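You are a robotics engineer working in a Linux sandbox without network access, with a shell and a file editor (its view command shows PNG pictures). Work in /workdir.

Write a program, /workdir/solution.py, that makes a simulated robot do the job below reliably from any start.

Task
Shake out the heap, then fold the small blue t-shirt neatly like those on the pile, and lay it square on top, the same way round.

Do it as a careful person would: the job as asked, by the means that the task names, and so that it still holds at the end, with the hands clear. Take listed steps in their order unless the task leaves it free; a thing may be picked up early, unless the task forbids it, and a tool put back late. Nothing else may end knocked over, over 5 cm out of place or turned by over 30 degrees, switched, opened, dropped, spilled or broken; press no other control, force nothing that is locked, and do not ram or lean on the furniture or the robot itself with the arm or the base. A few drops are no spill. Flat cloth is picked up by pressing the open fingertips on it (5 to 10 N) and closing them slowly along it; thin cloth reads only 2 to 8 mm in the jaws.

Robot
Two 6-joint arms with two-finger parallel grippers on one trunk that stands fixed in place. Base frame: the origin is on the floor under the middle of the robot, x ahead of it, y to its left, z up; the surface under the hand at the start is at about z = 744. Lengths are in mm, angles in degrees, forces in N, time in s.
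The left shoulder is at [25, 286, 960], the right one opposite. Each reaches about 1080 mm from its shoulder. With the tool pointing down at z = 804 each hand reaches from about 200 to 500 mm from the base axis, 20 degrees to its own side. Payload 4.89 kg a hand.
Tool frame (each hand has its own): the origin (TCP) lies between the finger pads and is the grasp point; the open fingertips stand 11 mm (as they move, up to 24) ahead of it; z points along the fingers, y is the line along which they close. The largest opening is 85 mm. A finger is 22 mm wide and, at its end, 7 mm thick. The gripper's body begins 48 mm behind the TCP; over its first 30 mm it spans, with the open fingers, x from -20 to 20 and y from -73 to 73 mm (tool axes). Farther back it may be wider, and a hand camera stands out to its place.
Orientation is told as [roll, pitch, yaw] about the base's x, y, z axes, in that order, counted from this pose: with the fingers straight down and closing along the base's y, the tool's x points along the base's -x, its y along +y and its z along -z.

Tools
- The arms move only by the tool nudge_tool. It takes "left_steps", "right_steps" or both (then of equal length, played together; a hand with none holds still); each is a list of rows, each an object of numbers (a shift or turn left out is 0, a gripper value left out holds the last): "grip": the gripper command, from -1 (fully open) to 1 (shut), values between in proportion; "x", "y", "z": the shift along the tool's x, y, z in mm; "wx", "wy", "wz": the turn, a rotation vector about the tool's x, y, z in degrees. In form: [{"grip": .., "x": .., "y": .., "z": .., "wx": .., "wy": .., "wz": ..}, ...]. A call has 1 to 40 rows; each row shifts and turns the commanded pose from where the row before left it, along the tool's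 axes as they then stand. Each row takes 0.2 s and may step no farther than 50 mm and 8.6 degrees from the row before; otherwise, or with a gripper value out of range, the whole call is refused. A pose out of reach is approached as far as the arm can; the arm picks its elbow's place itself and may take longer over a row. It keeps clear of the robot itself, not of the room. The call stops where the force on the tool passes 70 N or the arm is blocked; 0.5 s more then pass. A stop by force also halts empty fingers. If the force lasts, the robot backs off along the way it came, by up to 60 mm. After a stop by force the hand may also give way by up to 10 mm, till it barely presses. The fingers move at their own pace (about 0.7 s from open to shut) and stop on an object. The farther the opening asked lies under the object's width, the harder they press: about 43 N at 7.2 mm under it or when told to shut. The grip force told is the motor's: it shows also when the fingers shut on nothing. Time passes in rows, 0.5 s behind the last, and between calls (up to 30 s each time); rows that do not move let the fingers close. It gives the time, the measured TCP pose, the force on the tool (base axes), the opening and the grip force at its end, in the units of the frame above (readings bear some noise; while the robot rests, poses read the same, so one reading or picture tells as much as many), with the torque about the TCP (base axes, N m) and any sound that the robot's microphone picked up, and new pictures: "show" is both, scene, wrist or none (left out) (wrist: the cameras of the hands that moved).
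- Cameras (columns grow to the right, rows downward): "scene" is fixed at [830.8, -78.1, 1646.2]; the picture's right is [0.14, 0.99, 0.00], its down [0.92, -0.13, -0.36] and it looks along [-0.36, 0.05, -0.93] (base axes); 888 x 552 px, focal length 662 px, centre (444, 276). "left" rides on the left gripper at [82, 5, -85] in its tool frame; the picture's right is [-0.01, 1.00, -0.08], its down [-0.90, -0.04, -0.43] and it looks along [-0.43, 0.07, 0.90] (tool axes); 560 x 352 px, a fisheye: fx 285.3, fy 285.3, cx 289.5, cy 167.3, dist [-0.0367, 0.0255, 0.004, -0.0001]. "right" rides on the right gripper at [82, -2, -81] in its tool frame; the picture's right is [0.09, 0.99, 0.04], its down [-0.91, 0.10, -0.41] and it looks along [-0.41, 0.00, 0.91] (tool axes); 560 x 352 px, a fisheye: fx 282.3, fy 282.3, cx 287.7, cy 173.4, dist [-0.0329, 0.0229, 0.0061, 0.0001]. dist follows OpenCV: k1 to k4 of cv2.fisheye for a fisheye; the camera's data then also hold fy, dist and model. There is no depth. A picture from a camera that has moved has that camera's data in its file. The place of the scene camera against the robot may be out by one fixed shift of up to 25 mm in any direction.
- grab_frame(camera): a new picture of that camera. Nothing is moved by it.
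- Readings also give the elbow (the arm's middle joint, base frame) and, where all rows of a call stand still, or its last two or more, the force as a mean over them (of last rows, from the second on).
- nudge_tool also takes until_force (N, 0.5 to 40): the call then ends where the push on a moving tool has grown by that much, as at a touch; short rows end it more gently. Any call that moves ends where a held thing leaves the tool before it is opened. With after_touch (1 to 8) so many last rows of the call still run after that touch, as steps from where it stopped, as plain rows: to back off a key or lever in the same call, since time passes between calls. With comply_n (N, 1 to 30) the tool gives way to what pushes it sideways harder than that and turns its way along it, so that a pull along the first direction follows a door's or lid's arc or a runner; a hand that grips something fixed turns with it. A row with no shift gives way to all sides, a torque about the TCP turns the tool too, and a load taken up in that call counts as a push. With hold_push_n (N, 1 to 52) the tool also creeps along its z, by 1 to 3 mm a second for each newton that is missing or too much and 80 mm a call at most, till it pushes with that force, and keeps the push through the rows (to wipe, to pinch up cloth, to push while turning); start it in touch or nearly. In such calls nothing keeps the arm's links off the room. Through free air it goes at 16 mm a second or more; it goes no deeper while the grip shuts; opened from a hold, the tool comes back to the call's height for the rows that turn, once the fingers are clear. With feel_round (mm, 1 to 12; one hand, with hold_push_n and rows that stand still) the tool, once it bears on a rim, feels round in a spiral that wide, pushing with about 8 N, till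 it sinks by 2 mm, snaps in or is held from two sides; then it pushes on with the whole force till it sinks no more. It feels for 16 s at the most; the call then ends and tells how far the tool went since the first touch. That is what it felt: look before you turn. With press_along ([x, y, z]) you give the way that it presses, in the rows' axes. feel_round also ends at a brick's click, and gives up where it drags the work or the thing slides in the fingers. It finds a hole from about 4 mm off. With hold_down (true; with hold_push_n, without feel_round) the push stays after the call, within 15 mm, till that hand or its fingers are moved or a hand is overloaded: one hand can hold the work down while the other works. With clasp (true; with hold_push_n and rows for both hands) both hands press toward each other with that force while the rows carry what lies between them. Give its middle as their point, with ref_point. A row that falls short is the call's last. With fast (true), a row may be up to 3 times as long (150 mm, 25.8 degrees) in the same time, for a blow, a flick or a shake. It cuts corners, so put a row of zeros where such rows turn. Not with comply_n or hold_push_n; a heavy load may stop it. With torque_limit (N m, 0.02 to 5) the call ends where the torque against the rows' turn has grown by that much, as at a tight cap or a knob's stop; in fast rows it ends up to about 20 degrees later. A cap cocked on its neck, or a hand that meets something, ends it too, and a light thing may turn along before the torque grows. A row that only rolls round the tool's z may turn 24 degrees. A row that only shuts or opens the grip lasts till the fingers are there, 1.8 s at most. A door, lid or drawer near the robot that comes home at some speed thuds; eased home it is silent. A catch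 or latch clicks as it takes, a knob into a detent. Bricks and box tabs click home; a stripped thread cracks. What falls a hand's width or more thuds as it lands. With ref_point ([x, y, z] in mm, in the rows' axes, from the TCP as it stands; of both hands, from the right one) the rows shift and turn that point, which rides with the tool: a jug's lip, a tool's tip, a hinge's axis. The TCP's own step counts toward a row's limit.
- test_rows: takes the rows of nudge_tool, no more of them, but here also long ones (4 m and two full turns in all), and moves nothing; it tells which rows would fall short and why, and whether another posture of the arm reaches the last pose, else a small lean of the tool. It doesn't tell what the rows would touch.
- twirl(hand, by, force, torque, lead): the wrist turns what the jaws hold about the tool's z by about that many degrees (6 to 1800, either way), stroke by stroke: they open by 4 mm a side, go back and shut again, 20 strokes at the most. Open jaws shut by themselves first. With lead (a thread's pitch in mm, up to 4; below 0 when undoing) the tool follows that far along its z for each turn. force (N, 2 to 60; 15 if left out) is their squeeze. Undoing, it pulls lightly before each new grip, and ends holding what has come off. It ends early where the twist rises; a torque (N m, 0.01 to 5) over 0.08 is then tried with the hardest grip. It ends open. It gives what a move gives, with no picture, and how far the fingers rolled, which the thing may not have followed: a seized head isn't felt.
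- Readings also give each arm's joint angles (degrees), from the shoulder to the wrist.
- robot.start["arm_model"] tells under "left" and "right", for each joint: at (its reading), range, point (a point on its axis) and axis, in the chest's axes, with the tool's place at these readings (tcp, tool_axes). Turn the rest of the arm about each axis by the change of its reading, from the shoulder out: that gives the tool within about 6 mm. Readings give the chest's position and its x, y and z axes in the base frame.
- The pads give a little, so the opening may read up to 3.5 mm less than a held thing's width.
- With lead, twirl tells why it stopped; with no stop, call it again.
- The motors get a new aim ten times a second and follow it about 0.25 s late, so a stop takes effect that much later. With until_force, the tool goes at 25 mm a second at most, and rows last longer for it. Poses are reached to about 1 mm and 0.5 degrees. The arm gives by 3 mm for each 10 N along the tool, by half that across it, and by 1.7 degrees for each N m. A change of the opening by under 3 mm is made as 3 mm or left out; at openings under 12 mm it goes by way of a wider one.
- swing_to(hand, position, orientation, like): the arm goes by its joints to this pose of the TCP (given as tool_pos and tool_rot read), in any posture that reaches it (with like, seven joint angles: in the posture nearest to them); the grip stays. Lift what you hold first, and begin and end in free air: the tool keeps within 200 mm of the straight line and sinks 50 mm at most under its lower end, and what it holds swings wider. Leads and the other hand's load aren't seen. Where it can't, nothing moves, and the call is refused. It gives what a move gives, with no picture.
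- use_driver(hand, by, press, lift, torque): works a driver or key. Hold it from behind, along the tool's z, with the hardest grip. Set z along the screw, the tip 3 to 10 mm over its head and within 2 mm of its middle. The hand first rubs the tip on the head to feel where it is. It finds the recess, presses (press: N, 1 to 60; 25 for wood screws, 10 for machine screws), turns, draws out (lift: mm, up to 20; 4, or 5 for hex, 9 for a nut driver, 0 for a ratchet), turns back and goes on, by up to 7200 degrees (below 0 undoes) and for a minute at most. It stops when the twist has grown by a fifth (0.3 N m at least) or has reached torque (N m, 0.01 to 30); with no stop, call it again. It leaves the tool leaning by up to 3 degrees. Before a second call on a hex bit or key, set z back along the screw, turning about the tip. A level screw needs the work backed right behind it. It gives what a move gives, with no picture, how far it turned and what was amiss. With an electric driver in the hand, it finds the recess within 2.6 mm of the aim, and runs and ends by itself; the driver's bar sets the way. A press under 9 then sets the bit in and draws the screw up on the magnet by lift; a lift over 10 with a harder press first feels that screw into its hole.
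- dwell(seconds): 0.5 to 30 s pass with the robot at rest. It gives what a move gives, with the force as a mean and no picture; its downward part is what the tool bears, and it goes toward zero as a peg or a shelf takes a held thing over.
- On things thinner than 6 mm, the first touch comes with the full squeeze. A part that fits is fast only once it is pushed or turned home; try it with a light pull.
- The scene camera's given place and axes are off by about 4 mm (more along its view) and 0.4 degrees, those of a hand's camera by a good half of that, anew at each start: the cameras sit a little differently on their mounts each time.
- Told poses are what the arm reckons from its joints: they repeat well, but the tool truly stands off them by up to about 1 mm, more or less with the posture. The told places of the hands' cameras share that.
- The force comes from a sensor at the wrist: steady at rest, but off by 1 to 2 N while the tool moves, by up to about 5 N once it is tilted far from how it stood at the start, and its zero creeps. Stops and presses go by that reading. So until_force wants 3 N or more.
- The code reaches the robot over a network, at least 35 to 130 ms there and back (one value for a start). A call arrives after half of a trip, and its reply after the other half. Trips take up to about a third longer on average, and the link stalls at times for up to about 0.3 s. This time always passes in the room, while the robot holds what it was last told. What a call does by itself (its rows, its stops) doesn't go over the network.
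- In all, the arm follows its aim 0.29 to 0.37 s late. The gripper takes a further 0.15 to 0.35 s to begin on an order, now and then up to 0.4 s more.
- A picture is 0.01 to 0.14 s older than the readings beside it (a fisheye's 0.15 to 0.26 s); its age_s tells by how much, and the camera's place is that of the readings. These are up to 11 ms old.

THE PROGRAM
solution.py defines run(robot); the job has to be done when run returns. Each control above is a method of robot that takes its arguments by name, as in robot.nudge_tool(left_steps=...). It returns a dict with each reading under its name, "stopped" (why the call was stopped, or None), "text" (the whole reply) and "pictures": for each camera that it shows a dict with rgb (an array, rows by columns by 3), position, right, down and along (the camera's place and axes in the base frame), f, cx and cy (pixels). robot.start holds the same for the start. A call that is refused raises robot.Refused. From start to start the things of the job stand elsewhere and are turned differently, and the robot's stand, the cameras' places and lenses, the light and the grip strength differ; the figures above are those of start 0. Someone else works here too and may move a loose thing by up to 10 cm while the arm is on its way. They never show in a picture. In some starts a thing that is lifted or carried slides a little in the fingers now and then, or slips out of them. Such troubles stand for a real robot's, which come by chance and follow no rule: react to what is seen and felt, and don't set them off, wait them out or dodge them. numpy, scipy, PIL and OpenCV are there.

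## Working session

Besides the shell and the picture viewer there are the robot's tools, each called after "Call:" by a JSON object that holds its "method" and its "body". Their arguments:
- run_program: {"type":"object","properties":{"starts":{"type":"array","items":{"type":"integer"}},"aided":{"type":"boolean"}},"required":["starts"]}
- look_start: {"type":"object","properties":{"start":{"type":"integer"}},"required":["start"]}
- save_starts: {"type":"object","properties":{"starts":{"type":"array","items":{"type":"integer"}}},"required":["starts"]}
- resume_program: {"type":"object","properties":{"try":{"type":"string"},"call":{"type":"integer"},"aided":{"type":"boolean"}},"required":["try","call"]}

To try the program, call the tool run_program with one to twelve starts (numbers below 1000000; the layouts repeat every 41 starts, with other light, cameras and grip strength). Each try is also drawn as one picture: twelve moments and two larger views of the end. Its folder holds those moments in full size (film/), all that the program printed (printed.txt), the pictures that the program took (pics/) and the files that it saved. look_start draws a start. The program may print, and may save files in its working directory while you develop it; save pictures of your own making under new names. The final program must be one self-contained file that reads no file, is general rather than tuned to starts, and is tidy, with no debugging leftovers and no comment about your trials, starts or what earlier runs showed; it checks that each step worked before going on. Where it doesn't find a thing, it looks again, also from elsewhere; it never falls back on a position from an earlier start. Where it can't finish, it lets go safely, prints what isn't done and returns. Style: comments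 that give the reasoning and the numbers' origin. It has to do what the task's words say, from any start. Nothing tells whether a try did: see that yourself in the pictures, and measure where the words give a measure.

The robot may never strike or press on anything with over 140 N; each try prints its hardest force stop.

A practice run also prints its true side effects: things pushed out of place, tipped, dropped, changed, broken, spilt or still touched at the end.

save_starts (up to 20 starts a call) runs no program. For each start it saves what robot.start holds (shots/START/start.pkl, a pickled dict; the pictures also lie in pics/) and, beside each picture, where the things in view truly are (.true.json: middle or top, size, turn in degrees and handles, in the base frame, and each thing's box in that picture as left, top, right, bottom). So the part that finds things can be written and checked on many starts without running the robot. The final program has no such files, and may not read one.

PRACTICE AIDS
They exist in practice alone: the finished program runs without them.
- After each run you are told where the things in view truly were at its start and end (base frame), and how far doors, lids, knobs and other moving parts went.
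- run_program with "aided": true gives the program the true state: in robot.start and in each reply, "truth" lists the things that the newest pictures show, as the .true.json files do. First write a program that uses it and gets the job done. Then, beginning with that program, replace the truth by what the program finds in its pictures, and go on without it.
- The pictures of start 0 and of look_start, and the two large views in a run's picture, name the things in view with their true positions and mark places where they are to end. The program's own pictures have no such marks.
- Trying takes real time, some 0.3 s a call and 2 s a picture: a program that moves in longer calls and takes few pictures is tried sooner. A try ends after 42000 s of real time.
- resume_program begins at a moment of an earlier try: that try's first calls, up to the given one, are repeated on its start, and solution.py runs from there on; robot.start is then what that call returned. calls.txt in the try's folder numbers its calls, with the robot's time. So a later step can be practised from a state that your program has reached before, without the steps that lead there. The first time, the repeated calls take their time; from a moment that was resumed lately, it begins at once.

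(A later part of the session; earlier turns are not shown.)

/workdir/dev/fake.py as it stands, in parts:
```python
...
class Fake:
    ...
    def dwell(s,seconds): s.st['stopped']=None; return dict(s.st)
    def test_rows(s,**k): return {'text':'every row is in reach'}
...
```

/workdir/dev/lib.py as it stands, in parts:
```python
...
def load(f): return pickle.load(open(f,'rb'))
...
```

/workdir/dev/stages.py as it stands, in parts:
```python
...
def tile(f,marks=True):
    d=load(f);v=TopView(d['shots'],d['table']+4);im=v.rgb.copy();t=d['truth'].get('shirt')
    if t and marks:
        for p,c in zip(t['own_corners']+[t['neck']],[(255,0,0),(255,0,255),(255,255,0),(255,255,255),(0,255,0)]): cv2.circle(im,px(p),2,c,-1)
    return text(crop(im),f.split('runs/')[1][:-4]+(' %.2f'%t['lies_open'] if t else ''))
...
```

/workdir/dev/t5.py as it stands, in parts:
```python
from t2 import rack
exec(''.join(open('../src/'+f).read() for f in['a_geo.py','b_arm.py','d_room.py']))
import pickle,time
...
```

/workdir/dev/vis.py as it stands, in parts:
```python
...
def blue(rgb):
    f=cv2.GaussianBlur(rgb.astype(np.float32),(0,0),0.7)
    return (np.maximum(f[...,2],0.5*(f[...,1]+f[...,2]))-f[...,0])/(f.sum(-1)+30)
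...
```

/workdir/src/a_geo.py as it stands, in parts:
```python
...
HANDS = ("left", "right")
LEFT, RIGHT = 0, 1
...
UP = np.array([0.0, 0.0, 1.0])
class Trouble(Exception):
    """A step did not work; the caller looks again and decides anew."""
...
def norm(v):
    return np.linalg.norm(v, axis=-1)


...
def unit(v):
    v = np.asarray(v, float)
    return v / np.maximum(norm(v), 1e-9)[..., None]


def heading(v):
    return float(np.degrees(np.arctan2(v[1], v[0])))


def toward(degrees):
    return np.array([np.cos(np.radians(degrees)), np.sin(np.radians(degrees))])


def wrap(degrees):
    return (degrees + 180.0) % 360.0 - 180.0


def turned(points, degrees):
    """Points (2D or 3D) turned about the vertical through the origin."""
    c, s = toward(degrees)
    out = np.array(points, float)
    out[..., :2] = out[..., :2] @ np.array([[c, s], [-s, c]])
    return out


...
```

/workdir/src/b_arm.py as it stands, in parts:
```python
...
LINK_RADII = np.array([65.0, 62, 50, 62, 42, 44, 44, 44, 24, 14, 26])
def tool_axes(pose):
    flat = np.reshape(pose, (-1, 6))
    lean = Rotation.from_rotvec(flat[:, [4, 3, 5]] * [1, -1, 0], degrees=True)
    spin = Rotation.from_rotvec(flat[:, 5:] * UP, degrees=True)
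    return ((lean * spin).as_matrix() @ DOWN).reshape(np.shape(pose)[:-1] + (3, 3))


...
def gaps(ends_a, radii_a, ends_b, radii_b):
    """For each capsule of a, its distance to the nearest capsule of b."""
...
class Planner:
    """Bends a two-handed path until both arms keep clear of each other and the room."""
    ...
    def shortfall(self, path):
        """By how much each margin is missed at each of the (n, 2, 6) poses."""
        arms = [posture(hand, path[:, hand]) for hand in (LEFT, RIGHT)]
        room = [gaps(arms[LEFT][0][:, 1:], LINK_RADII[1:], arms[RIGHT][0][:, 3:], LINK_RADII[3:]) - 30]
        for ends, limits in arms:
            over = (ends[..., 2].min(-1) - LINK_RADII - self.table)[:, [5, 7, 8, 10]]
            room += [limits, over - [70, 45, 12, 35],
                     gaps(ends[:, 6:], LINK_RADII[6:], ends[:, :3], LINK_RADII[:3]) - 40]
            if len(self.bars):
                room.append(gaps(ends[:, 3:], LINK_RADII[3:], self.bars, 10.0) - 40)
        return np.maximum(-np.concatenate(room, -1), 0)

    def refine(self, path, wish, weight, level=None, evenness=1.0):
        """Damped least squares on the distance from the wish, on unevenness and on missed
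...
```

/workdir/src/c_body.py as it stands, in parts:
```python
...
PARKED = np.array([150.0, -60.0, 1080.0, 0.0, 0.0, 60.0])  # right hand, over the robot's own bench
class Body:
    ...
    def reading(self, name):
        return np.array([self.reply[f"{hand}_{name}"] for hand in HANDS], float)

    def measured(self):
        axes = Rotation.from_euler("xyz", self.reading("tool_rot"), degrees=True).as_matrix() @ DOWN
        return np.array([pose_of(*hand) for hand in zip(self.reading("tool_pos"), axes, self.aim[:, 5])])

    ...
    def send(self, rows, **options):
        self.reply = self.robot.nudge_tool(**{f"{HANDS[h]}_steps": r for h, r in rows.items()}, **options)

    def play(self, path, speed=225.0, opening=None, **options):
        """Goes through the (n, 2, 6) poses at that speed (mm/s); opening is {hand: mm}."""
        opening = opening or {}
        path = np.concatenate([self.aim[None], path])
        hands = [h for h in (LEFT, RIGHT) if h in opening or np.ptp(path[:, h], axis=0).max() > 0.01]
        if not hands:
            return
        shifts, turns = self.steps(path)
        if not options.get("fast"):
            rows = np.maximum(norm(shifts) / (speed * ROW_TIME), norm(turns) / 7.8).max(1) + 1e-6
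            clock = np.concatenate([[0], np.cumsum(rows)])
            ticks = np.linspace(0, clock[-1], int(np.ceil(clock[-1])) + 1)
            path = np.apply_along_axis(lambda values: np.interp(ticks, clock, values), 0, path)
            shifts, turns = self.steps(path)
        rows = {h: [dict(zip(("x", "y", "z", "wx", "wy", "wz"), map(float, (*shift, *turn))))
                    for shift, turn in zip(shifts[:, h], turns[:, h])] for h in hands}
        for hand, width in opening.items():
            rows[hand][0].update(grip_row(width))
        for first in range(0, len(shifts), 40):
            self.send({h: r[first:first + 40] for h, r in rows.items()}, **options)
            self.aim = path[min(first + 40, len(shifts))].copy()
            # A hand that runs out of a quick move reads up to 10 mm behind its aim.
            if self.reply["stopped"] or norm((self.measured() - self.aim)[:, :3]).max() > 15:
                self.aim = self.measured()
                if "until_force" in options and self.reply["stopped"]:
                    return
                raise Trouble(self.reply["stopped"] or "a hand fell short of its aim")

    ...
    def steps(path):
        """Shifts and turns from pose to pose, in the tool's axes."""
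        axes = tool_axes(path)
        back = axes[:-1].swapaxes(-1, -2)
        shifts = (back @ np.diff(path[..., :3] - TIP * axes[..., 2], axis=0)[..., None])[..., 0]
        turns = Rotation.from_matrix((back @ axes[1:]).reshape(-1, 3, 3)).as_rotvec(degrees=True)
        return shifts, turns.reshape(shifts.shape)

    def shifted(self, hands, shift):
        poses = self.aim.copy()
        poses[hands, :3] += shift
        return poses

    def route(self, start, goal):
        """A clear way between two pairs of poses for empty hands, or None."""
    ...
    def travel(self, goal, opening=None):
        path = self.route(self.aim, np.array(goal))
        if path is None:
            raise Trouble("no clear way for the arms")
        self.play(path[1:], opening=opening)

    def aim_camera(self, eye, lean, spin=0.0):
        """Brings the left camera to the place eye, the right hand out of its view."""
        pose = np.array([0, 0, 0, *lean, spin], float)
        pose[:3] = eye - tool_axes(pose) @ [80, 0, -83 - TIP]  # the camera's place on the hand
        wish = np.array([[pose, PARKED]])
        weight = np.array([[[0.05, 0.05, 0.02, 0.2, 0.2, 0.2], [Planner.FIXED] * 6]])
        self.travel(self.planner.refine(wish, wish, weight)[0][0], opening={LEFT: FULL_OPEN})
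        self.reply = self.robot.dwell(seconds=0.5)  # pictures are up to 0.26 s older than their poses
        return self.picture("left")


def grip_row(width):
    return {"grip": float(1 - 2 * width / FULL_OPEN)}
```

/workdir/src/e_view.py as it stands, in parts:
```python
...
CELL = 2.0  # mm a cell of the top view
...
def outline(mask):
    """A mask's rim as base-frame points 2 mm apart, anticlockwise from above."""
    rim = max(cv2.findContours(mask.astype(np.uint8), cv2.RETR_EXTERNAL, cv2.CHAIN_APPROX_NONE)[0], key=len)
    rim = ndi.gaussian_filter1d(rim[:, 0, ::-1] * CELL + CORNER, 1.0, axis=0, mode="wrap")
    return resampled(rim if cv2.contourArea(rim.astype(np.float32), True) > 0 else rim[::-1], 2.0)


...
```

View /workdir/pics/m0.png

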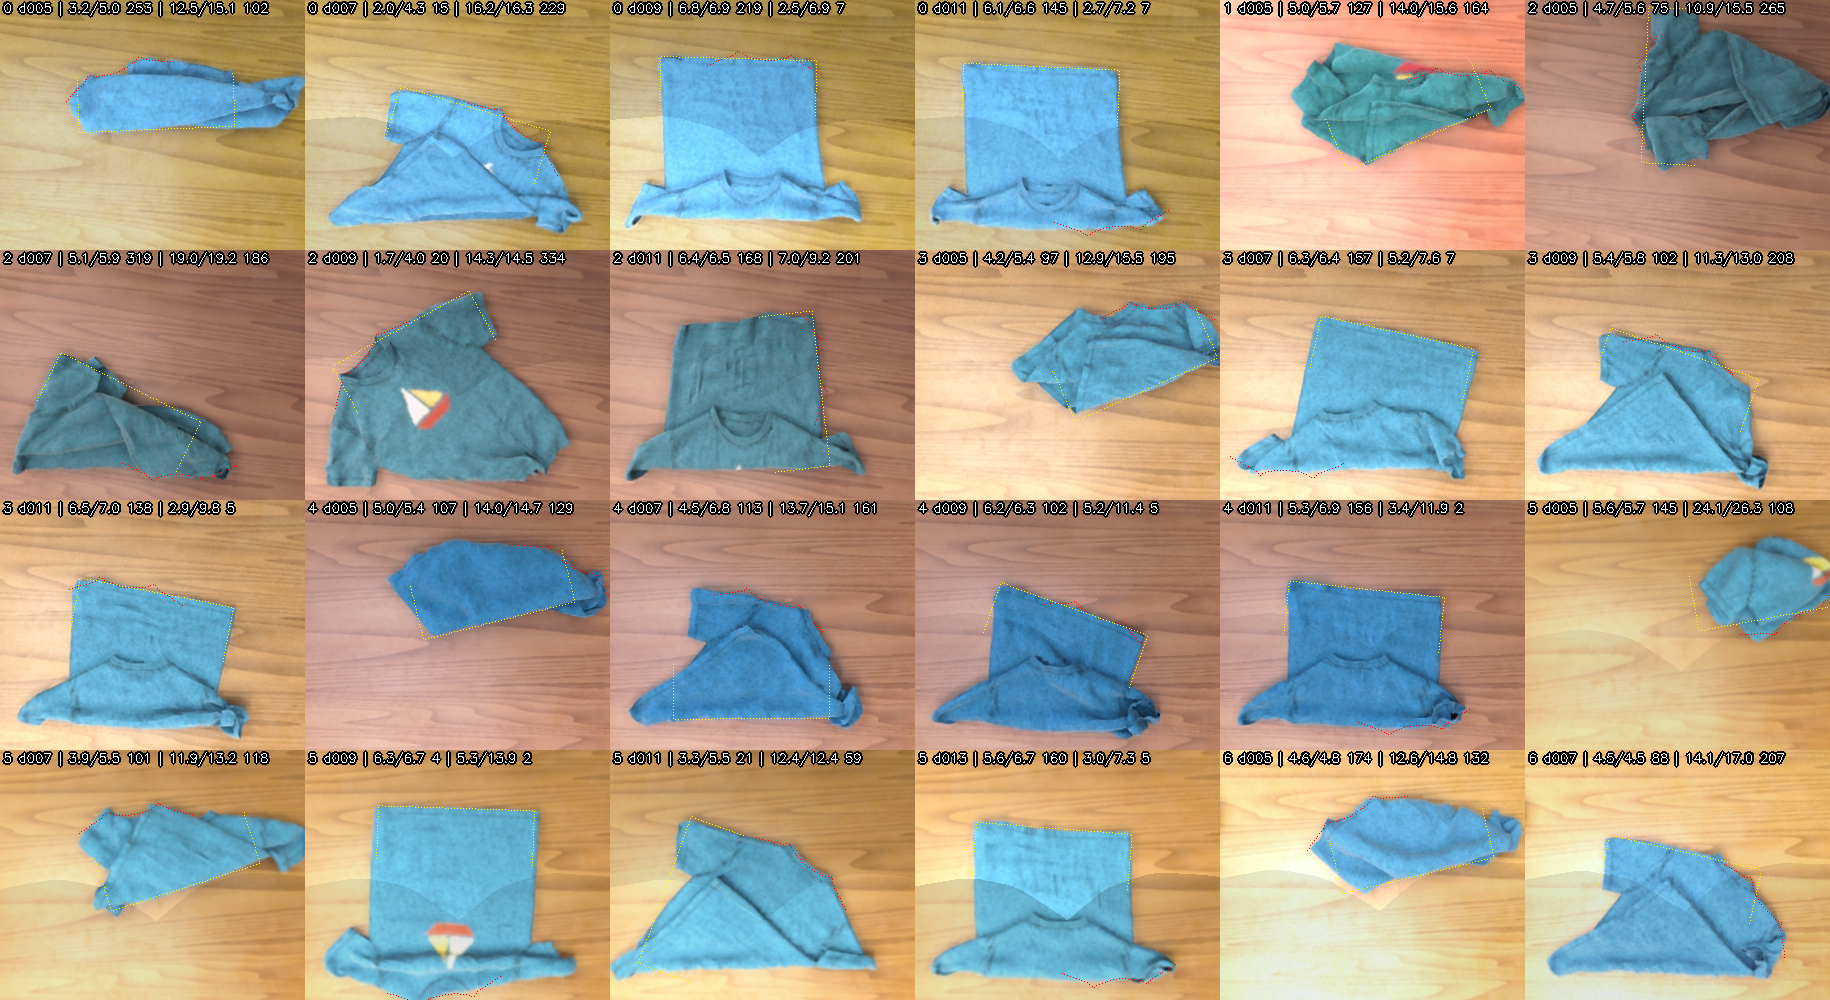

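View /workdir/pics/m1.png

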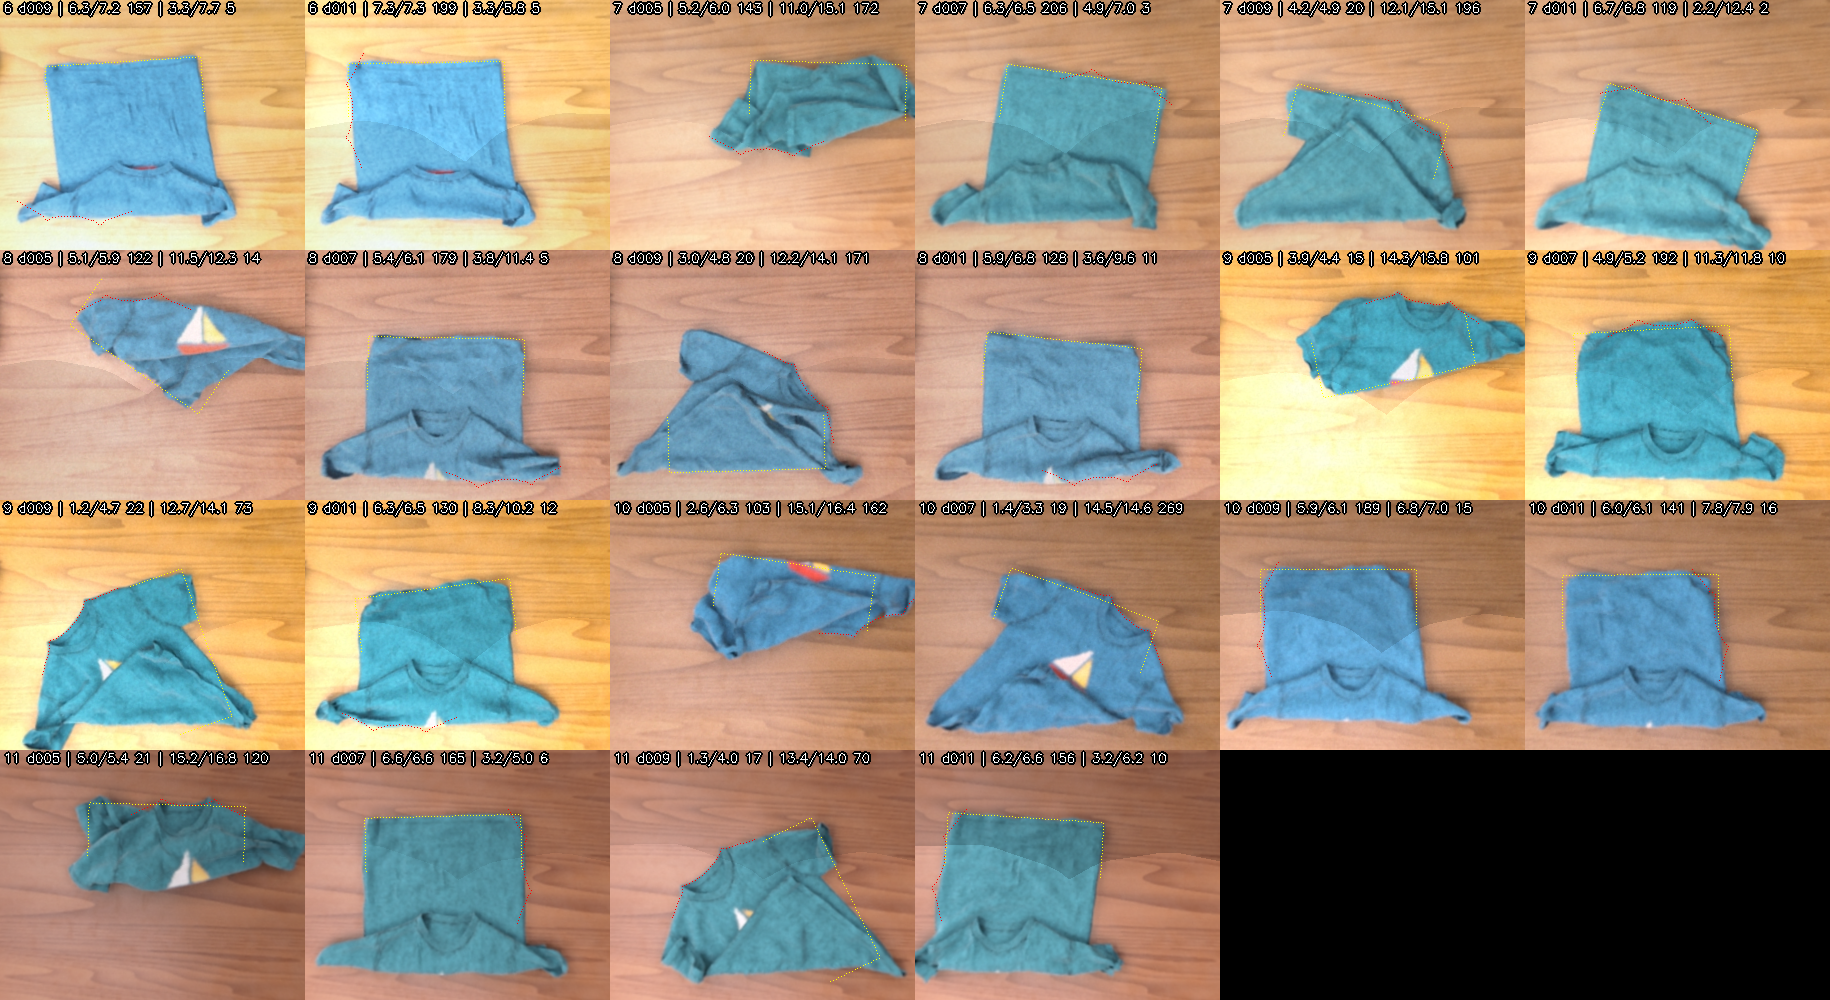

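```bash
cd /workdir/dev; python3 -c "
import pickle,glob,collections,re
f=glob.glob('../runs/005*/tests.pkl'); print(f)
T=pickle.load(open(f[0],'rb')); seen=set()
for a,b,r in T:
    k=re.sub(r'[-\d.]+','#',r['text'])[:70]
    if k not in seen and len(seen)<5: seen.add(k); print({x:(y if x!='text' else y[:420]) for x,y in r.items()})
"
```

```text
['../runs/005_start1/tests.pkl', '../runs/005_start2/tests.pkl']
{'stopped': None, 'text': 'right hand would fall short: row 24, 25, 26, 27, 28, 29, 30, 31, 32, 33, 34, 35, 36, 37, 38, 39, 40 (row 24: the arm would meet the other arm; short by 15.0 mm and 4.0 degrees; no clear posture reaches the last pose from here; it does with the tool turned by [26.0, 11.0, 11.0] degrees about the base axes)', 'right hand would fall short': 'row 24, 25, 26, 27, 28, 29, 30, 31, 32, 33, 34, 35, 36, 37, 38, 39, 40 (row 24: the arm would meet the other arm; short by 15.0 mm and 4.0 degrees; no clear posture reaches the last pose from here; it does with the tool turned by [26.0, 11.0, 11.0] degrees about the base axes)', 'truth': [{'name': 'small blue t-shirt', 'centre': [713.0, 82.0, 774.0], 'corners': [[815.0, 2.0, 751.0], [811.0, 124.0, 763.0], [619.0, 119.0, 784.0], [631.0, 0.0, 749.0]], 'top_z': 843.0, 'own_corners': [[785.0, 93.0, 746.0], [751.0, 104.0, 746.0], [665.0, 23.0, 745.0], [791.0, 13.0, 745.0]], 'lies_open': 0.22, 'neck': [709.0, 59.0, 746.0]}, {'name': 'folded small t-shirt', 'centre': [374.0, 0.0, 774.0], 'corners': [[466.0, -91.0, 781.0], [461.0, 95.0, 780.0], [259.0, 65.0, 777.0], [262.0, -74.0, 776.0]], 'top_z': 785.0}, {'name': 'folded small t-shirt', 'centre': [369.0, -6.0, 754.0], 'corners': [[456.0, -101.0, 761.0], [459.0, 84.0, 762.0], [257.0, 64.0, 757.0], [254.0, -75.0, 757.0]], 'top_z': 764.0}], 'pictures': {}}
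{'stopped': None, 'text': "left hand would fall short: row 10, 11, 12, 13, 14, 15, 16, 17, 18, 19, 20, 21, 22, 23, 24, 25, 26, 27, 28, 29, 30, 31, 32, 33, 34, 35, 36, 37, 38, 39, 40 (row 10: the arm would meet the robot's body; short by 5.0 mm and 1.0 degrees; no clear posture reaches the last pose from here; it does with the tool turned by [-11.0, 11.0, -1.0] degrees about the base axes)", 'left hand would fall short': "row 10, 11, 12, 13, 14, 15, 16, 17, 18, 19, 20, 21, 22, 23, 24, 25, 26, 27, 28, 29, 30, 31, 32, 33, 34, 35, 36, 37, 38, 39, 40 (row 10: the arm would meet the robot's body; short by 5.0 mm and 1.0 degrees; no clear posture reaches the last pose from here; it does with the tool turned by [-11.0, 11.0, -1.0] degrees about the base axes)", 'truth': [{'name': 'small blue t-shirt', 'centre': [713.0, 82.0, 774.0], 'corners': [[815.0, 2.0, 751.0], [811.0, 124.0, 763.0], [619.0, 119.0, 784.0], [631.0, 0.0, 749.0]], 'top_z': 843.0, 'own_corners': [[785.0, 93.0, 746.0], [751.0, 104.0, 746.0], [665.0, 23.0, 745.0], [791.0, 13.0, 745.0]], 'lies_open': 0.22, 'neck': [709.0, 59.0, 746.0]}, {'name': 'folded small t-shirt', 'centre': [374.0, 0.0, 774.0], 'corners': [[466.0, -91.0, 781.0], [461.0, 95.0, 780.0], [259.0, 65.0, 777.0], [262.0, -74.0, 776.0]], 'top_z': 785.0}, {'name': 'folded small t-shirt', 'centre': [369.0, -6.0, 754.0], 'corners': [[456.0, -101.0, 761.0], [459.0, 84.0, 762.0], [257.0, 64.0, 757.0], [254.0, -75.0, 757.0]], 'top_z': 764.0}], 'pictures': {}}
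{'stopped': None, 'text': 'every row is in reach', 'every row is in reach': '', 'truth': [{'name': 'small blue t-shirt', 'centre': [713.0, 82.0, 774.0], 'corners': [[815.0, 2.0, 751.0], [811.0, 124.0, 763.0], [619.0, 119.0, 784.0], [631.0, 0.0, 749.0]], 'top_z': 843.0, 'own_corners': [[785.0, 93.0, 746.0], [751.0, 104.0, 746.0], [665.0, 23.0, 745.0], [791.0, 13.0, 745.0]], 'lies_open': 0.22, 'neck': [709.0, 59.0, 746.0]}, {'name': 'folded small t-shirt', 'centre': [374.0, 0.0, 774.0], 'corners': [[466.0, -91.0, 781.0], [461.0, 95.0, 780.0], [259.0, 65.0, 777.0], [262.0, -74.0, 776.0]], 'top_z': 785.0}, {'name': 'folded small t-shirt', 'centre': [369.0, -6.0, 754.0], 'corners': [[456.0, -101.0, 761.0], [459.0, 84.0, 762.0], [257.0, 64.0, 757.0], [254.0, -75.0, 757.0]], 'top_z': 764.0}], 'pictures': {}}
{'stopped': None, 'text': 'right hand would fall short: row 34, 35, 36, 37, 38, 39, 40 (row 34: the arm would meet the other arm; short by 11.0 mm and 2.0 degrees; another posture of the arm reaches the last pose)', 'right hand would fall short': 'row 34, 35, 36, 37, 38, 39, 40 (row 34: the arm would meet the other arm; short by 11.0 mm and 2.0 degrees; another posture of the arm reaches the last pose)', 'truth': [{'name': 'small blue t-shirt', 'centre': [713.0, 82.0, 774.0], 'corners': [[815.0, 2.0, 751.0], [811.0, 124.0, 763.0], [619.0, 119.0, 784.0], [631.0, 0.0, 749.0]], 'top_z': 843.0, 'own_corners': [[785.0, 93.0, 746.0], [751.0, 104.0, 746.0], [665.0, 23.0, 745.0], [791.0, 13.0, 745.0]], 'lies_open': 0.22, 'neck': [709.0, 59.0, 746.0]}, {'name': 'folded small t-shirt', 'centre': [374.0, 0.0, 774.0], 'corners': [[466.0, -91.0, 781.0], [461.0, 95.0, 780.0], [259.0, 65.0, 777.0], [262.0, -74.0, 776.0]], 'top_z': 785.0}, {'name': 'folded small t-shirt', 'centre': [369.0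, -6.0, 754.0], 'corners': [[456.0, -101.0, 761.0], [459.0, 84.0, 762.0], [257.0, 64.0, 757.0], [254.0, -75.0, 757.0]], 'top_z': 764.0}], 'pictures': {}}
{'stopped': None, 'text': 'right hand would fall short: row 31, 32, 33, 34, 35, 36, 37, 38, 39, 40 (row 31: the arm would meet the other arm; short by 4.0 mm and 0.0 degrees; another posture of the arm reaches the last pose)', 'right hand would fall short': 'row 31, 32, 33, 34, 35, 36, 37, 38, 39, 40 (row 31: the arm would meet the other arm; short by 4.0 mm and 0.0 degrees; another posture of the arm reaches the last pose)', 'truth': [{'name': 'small blue t-shirt', 'centre': [713.0, 82.0, 774.0], 'corners': [[815.0, 2.0, 751.0], [811.0, 124.0, 763.0], [619.0, 119.0, 784.0], [631.0, 0.0, 749.0]], 'top_z': 843.0, 'own_corners': [[785.0, 93.0, 746.0], [751.0, 104.0, 746.0], [665.0, 23.0, 745.0], [791.0, 13.0, 745.0]], 'lies_open': 0.22, 'neck': [709.0, 59.0, 746.0]}, {'name': 'folded small t-shirt', 'centre': [374.0, 0.0, 774.0], 'corners': [[466.0, -91.0, 781.0], [461.0, 95.0, 780.0], [259.0, 65.0, 777.0], [262.0, -74.0, 776.0]], 'top_z': 785.0}, {'name': 'folded small t-shirt', 'centre': [369.0, -6.0, 754.0], 'corners': [[456.0, -101.0, 761.0], [459.0, 84.0, 762.0], [257.0, 64.0, 757.0], [254.0, -75.0, 757.0]], 'top_z': 764.0}], 'pictures': {}}
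```

```bash
cd /workdir/src; python3 - <<'EOF'
import re
s=open('b_arm.py').read()
s=s.replace("""        room = [gaps(arms[LEFT][0][:, 1:], LINK_RADII[1:], arms[RIGHT][0][:, 3:], LINK_RADII[3:]) - 30]""",
"""        apart = gaps(arms[LEFT][0][:, 1:], LINK_RADII[1:], arms[RIGHT][0][:, 3:], LINK_RADII[3:])
        room = [apart - np.where(LINK_RADII[1:] >= 50, 55, 35)]""")
open('b_arm.py','w').write(s)
s=open('c_body.py').read()
s=s.replace("""        rows = {h: [dict(zip(("x", "y", "z", "wx", "wy", "wz"), map(float, (*shift, *turn))))
                    for shift, turn in zip(shifts[:, h], turns[:, h])] for h in hands}
""","""        rows = {h: as_rows(shifts[:, h], turns[:, h]) for h in hands}
""")
s=s.replace("""    def shifted(self, hands, shift):""","""    def in_reach(self, path):
        \"\"\"Whether the robot itself agrees that it can follow the poses from where it is.\"\"\"
        picks = np.unique(np.linspace(0, len(path) - 1, 40).round().astype(int))
        shifts, turns = self.steps(np.concatenate([self.aim[None], path[picks]]))
        rows = {f"{hand}_steps": as_rows(shifts[:, h], turns[:, h]) for h, hand in enumerate(HANDS)}
        return "fall short" not in self.robot.test_rows(**rows)["text"]

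    def settle(self, seconds=0.5):
        \"\"\"Rests in free air, where the hands stand at their aims.\"\"\"
        self.reply = self.robot.dwell(seconds=seconds)
        self.aim = self.measured()

    def shifted(self, hands, shift):""")
s=s.replace("""        self.reply = self.robot.dwell(seconds=0.5)  # pictures""","""        self.settle()  # pictures""")
s=s.replace("""def grip_row(width):""","""def as_rows(shifts, turns):
    return [dict(zip(("x", "y", "z", "wx", "wy", "wz"), row)) for row in np.hstack([shifts, turns]).tolist()]


def grip_row(width):""")
open('c_body.py','w').write(s)
EOF
cat > f_shirt.py <<'EOF'
# ---------------------------------------------------------------- the shirt

def stroke(corners):
    """A stretch of outline as complex points 2 mm apart."""
    corners = np.array(corners, float) @ [1, 1j]
    run = np.concatenate([[0], np.cumsum(abs(np.diff(corners)))])
    return np.interp(np.linspace(0, run[-1], int(run[-1] / 2) + 1), run, corners)


def both_sides(half):
    return [(along, -aside) for along, aside in half[:0:-1]] + half


# The cut of the shirt, measured on pictures of it lying flat: first along it toward
# the collar, then to the left. Both stretches run anticlockwise, as outlines do.
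LENGTH, HALF_BODY, HALF_SPAN = 430.0, 156.0, 247.0
NECKLINE = [(-14, 0), (-12, 22), (-7, 42), (0, 54), (-10, 64)]
YOKE = stroke(both_sides(NECKLINE + [(-31, 108)]))
COLLAR = stroke(both_sides(NECKLINE + [(-14, 72)]))
HEM = stroke(both_sides([(0, 0), (0, -HALF_BODY), (110, -HALF_BODY)]))


class Frame:
    """A place and a heading on the table."""

    def __init__(self, origin, angle):
        self.origin, self.angle = np.asarray(origin, float), angle

    def place(self, points):
        return self.origin + turned(points, self.angle)

    def local(self, points):
        return turned(points - self.origin, -self.angle)


class Cloth:
    """One blue thing in a top view."""

    def __init__(self, view, mask):
        self.points = view.points[mask]
        self.middle = self.points.mean(0)
        self.area = mask.sum() * CELL ** 2
        self.rim = outline(mask)
        self.whole = view.seen[ndi.binary_dilation(mask, iterations=2)].all()
        self.printed = view.points[ndi.binary_erosion(mask) & (view.blue < 0.25 * np.median(view.blue[mask]))]
        self.print_area = len(self.printed) * CELL ** 2

    def nearest(self, point):
        return self.rim[norm(self.rim - point).argmin()]

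    def inward(self, point):
        return unit(self.points[norm(self.points - point) < 45].mean(0) - point)

    def ends(self):
        """The two points of the rim that are farthest apart."""
        apart = norm(self.rim[:, None] - self.rim)
        return self.rim[list(np.unravel_index(apart.argmax(), apart.shape))]

    def tips(self):
        """Points of the rim that stick out, the boldest first."""
        radius = norm(self.rim - self.middle)
        bold = radius - 0.6 * ndi.gaussian_filter1d(radius, 25, mode="wrap")
        peaks = np.flatnonzero(bold == ndi.maximum_filter1d(bold, 25, mode="wrap"))
        return self.rim[peaks[np.argsort(-bold[peaks])]]

    def matches(self, part):
        """Where a stretch of the cut fits the rim: (misfit in mm, frame), the best first."""
        rim, tree, shape = self.rim @ [1, 1j], cKDTree(self.rim), part - part.mean()

        def laid_on(points):
            middle = points.mean(-1, keepdims=True)
            turn = np.exp(1j * np.angle((points - middle) @ shape.conj()))[..., None]
            return middle + turn * shape, turn

        stretches = rim[(np.arange(len(rim))[:, None] + np.arange(len(part))) % len(rim)]
        rough = abs(laid_on(stretches)[0] - stretches).mean(1)
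        found = []
        for points in stretches[rough == ndi.minimum_filter1d(rough, 21, mode="wrap")]:
            for _ in range(25):
                laid, (turn,) = laid_on(points)
                misfit, closest = tree.query(np.c_[laid.real, laid.imag])
                points = rim[closest]
            origin = laid[0] - turn * part[0]
            found.append((np.sqrt(np.mean(misfit ** 2)), Frame([origin.real, origin.imag], np.angle(turn, deg=True))))
        return sorted(found, key=lambda match: match[0])


class Oblong(Frame):
    """A folded shirt: its frame lies midway between its ends and sides and heads for the collar."""

    def __init__(self, rim, rough_angle):
        angles = rough_angle + np.arange(-30, 31, 3)
        super().__init__(rim.mean(0), min(angles, key=lambda a: np.ptp(turned(rim, -a), axis=0).prod()))
        for _ in range(3):
            along, aside = self.local(rim).T
            self.length, centre = np.ptp(along), (along.min() + along.max()) / 2
            mid = abs(along - centre) < self.length / 2 - 35  # the corners are rounded
            left, right = (np.polyfit(along[part] - centre, aside[part], 1)
                           for part in (mid & (aside > 0), mid & (aside < 0)))
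            self.origin = self.place([centre, (left + right)[1] / 2])
            self.angle += np.degrees((left + right)[0] / 2)
        self.width, self.taper = (left - right)[1], (left - right)[0] * self.length
        self.bulge = abs(aside).max() - self.width / 2


EOF
git mv 2>/dev/null; rm f_hands.py
cat > g_hands.py <<'EOF'
# ---------------------------------------------------------------- handling cloth

TABLE_GUESS = 744.0  # from the brief; the true height is felt at the start
HOVER = 70.0  # fingertips over the cloth before a pinch and after letting go
BOTH = [LEFT, RIGHT]


def filled(corners, step=70.0):
    """The poses (..., 6) with more in between, at most step mm or 20 degrees apart."""
    corners = np.array(corners, float)
    poses = [corners[0]]
    for a, b in zip(corners, corners[1:]):
        count = max(norm((b - a)[..., :3]).max() / step, abs(b - a)[..., 3:].max() / 20)
        poses += list(np.linspace(a, b, int(count) + 2)[1:])
    return np.array(poses)


class Handler(Body):
    """Pinching, carrying and laying down cloth."""

    @property
    def table(self):
        return self.planner.table

    def feel_table(self, spot):
        """Touches bare table with the shut left fingers."""
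        self.travel([[*spot, TABLE_GUESS + 30, 0, 0, 0], PARKED], opening={LEFT: 0.0})
        self.play([self.shifted([LEFT], -60 * UP)], speed=15, until_force=5)
        if not self.reply["stopped"]:
            raise Trouble("the table was not felt")
        self.settle()
        self.planner.table = self.aim[LEFT, 2]
        self.play([self.shifted([LEFT], 30 * UP)])

    def plan_carry(self, tracks, closings, twists=(0,)):
        """The best way to pinch and carry. tracks is {hand: (n, 6) wished poses}, with heights
        over the table and spins from that of the pinch, where they start; closings is {hand:
        the heading along which its jaws should close}, give or take one of twists.
        Gives (cost, path) with a hovering pose added at each end, or None."""
        hands = list(tracks)
        count = len(tracks[hands[0]]) + 2
        wish = np.tile([self.aim[LEFT], PARKED], (count, 1, 1))
        weight = np.full(wish.shape, Planner.FIXED)
        for hand, track in tracks.items():
            wish[:, hand] = track[[0, *range(count - 2), -1]] + [0, 0, self.table, 0, 0, 0]
            wish[[0, -1], hand, :3] -= HOVER * tool_axes(track[[0, -1]])[..., 2]
            weight[:, hand, 3:] = [0.08, 0.08, 0.12]
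            weight[-2:, hand, 3:] *= 2
            weight[:2, hand, 5] = Planner.FIXED
        choices = [[(spin, twist) for twist in twists for spin in wrap(closings[hand]) + twist + np.arange(-450, 451, 180)
                    if abs(spin + wish[:, hand, 5] - (15, 50)[hand]).max() < 175] for hand in hands]
        tried = []
        for choice in itertools.product(*choices):
            guess = wish.copy()
            guess[:, hands, 5] += [spin for spin, _ in choice]
            # A quick trial on four poses picks the spins worth planning in full.
            few = [1, count // 3, 2 * count // 3, count - 2]
            _, cost, short = self.planner.refine(guess[few], guess[few], weight[few], level={0: hands}, evenness=0.3)
            extra = sum(0.1 * twist ** 2 for _, twist in choice) + 0.05 * abs(guess[0] - self.aim)[:, 5].max()
            tried.append((cost + extra + 20 * short, extra, guess))
        plans = []
        for _, extra, guess in sorted(tried, key=lambda t: t[0])[:5]:
            path, cost, short = self.planner.refine(guess, guess, weight, level={1: hands})
            way = self.route(self.aim, path[0]) if short < 8 else None
            if way is not None and self.in_reach(np.concatenate([way, path])):
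                plans.append((cost + extra, path))
            if len(plans) == 2 or plans and plans[0][0] < 40:
                break
        return min(plans, key=lambda plan: plan[0], default=None)

    def pinch(self, path, hands, opening, height):
        """Goes to the first two poses of a planned carry and pinches the cloth there;
        from that height over the table the hands feel their way down."""
        self.travel(path[0], opening={hand: opening for hand in hands})
        near = path[1].copy()
        near[hands, 2] += height
        self.play([near], speed=150)
        sinking = hands
        while sinking:
            low = self.aim.copy()
            low[sinking, 2] = path[1, sinking, 2] - 4
            self.play([low], speed=20, until_force=5)
            stop = self.reply["stopped"]
            sinking = [h for h in sinking if len(sinking) > 1 and stop and f"({HANDS[h]}" not in stop
                       and self.aim[h, 2] > path[1, h, 2] + 6]
        rows = [grip_row(width) for width in np.linspace(opening, 0, 5)[1:]]
        self.send({hand: rows for hand in hands}, hold_push_n=7)
        # The press moved the aim along the fingers: to where they are, plus 2 mm that the arm gives.
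        for hand in hands:
            along = tool_axes(self.aim[hand])[:, 2]
            self.aim[hand, :3] += along * ((self.measured() - self.aim)[hand, :3] @ along + 2)
        self.check_hold(hands)

    def check_hold(self, hands):
        if self.reading("grip_width")[hands].min() < 0.8:
            raise Trouble("the cloth is not in the jaws")

    def let_go(self, hands, opening=26.0):
        self.send({hand: [grip_row(opening)] for hand in hands})


EOF
cat > h_lay.py <<'EOF'
class Laying:
    """How a shirt that hangs between the hands is laid down. Distances count from where
    the hands end, toward the side where the cloth then lies. course is the hands' way as
    (distance, height); ground lists (distance, aside) points that must be on free table."""

    def __init__(self, course, ground=(), lean=30.0):
        self.course, self.lean = np.array(course, float), lean
        self.ground = np.array([(d, side * aside) for d, aside in ground for side in (-1, 0, 1)], float)


def pair_poses(middles, spans, first_angle):
    """Both hands' poses from those of the point between them, whose spin is the pair's turn."""
    half = np.zeros(middles.shape)
    half[..., :2] = np.moveaxis(toward(first_angle + middles[..., 5]), 0, -1) * np.asarray(spans)[..., None] / 2
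    return np.stack([middles + half, middles - half], -2)


class Layer(Handler):
    """Picks a shirt up at two points and lays it down anew."""

    pile = None

    def sites(self, laying, span, angle, side, angles):
        """Free places for a laying, the handiest first, as frames at the hands' end. The line
        from the right hand to the left heads for angle at first and for one of angles there."""
        grid = np.array(list(itertools.product(range(310, 800, 25), range(200, 700, 25), angles)), float)
        origins, trails = grid[:, None, :2], toward(grid[:, 2] - 90 * side).T[:, None]
        ground = origins + laying.ground[:, :1] * trails + laying.ground[:, 1:] * turned(trails, 90)
        # The table's near edge runs at x = 220 to 300; the pile reaches 140 mm from its middle.
        free = ((ground[..., 0] > 300) & (norm(ground - self.pile.origin) > 175)).all(1)
        grid, origins, trails = grid[free], origins[free], trails[free]
        middles = np.zeros((len(grid), len(laying.course), 6))
        middles[..., :2] = origins + laying.course[:, :1] * trails
        middles[..., 2], middles[..., 5] = self.table + laying.course[:, 1], grid[:, 2:]
        poses = pair_poses(middles, span, 0.0)
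        poses[..., 5] = [-45, 90]  # the cameras away from each other
        short = self.planner.shortfall(poses.reshape(-1, 2, 6)).reshape(len(grid), -1)
        ranked = grid[np.argsort(norm(short) + 0.15 * abs(grid[:, 2] - angle))]
        while len(ranked):
            yield Frame(ranked[0, :2], ranked[0, 2] - 90 * side)
            ranked = ranked[norm((ranked - ranked[0]) * [1, 1, 4]) > 70]

    def plan_pair(self, grips, closings, trail, laying, span=None, twists=(0,), turn_fits=None, site=None):
        """Plans pinching at the two grips and laying down with the cloth on the side that trail
        now points to. Gives the path's two parts: up to hanging over the site, and from there."""
        plans = []
        for order in ([0, 1], [1, 0]):
            left, right = np.array(grips)[order]
            angle = 65 + wrap(heading(left - right) - 65)  # at 65 degrees the arms have most room
            if abs(angle - 65) > 115:
                continue
            side = np.sign(trail @ toward(angle - 90))
            if site:
                sites = [Frame(site.origin, 65 + wrap(site.angle + 90 * side - 65) - 90 * side)]
            else:
                angles = [a for a in range(-30, 151, 10) if not turn_fits or turn_fits(a - angle)]
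                sites = itertools.islice(self.sites(laying, span or norm(left - right), angle, side, angles), 4)
            for frame in sites:
                turn = frame.angle + 90 * side - angle
                course = np.array([[*frame.place([d, 0]), h, 0, 0, turn] for d, h in laying.course])
                course[-1, 3:5] = laying.lean * toward(frame.angle)
                start = np.array([*(left + right) / 2, 0, 0, 0, 0])
                # Rising over the cloth peels it off the table instead of dragging it.
                top = np.array([*start[:2] + np.clip((course[0, :2] - start[:2]) @ trail, 0, 200) * trail,
                                course[0, 2], 0, 0, 0])
                lift = filled([start, course[0]] if span else [start, top, course[0]])
                middles = np.vstack([lift, filled(course)[1:]])
                spans = np.where(np.arange(len(middles)) < len(lift), norm(left - right), span or norm(left - right))
                poses = pair_poses(middles, spans, angle)
                plan = self.plan_carry({h: poses[:, h] for h in BOTH}, {h: closings[order[h]] for h in BOTH}, twists)
                if plan:
                    plans.append((plan[0], plan[1][:len(lift) + 1], plan[1][len(lift) + 1:]))
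                    if plan[0] < 150:
                        break
        if not plans:
            raise Trouble("the shirt is out of the two hands' reach")
        return min(plans, key=lambda plan: plan[0])[1:]


EOF
```

```text
(no output)
```

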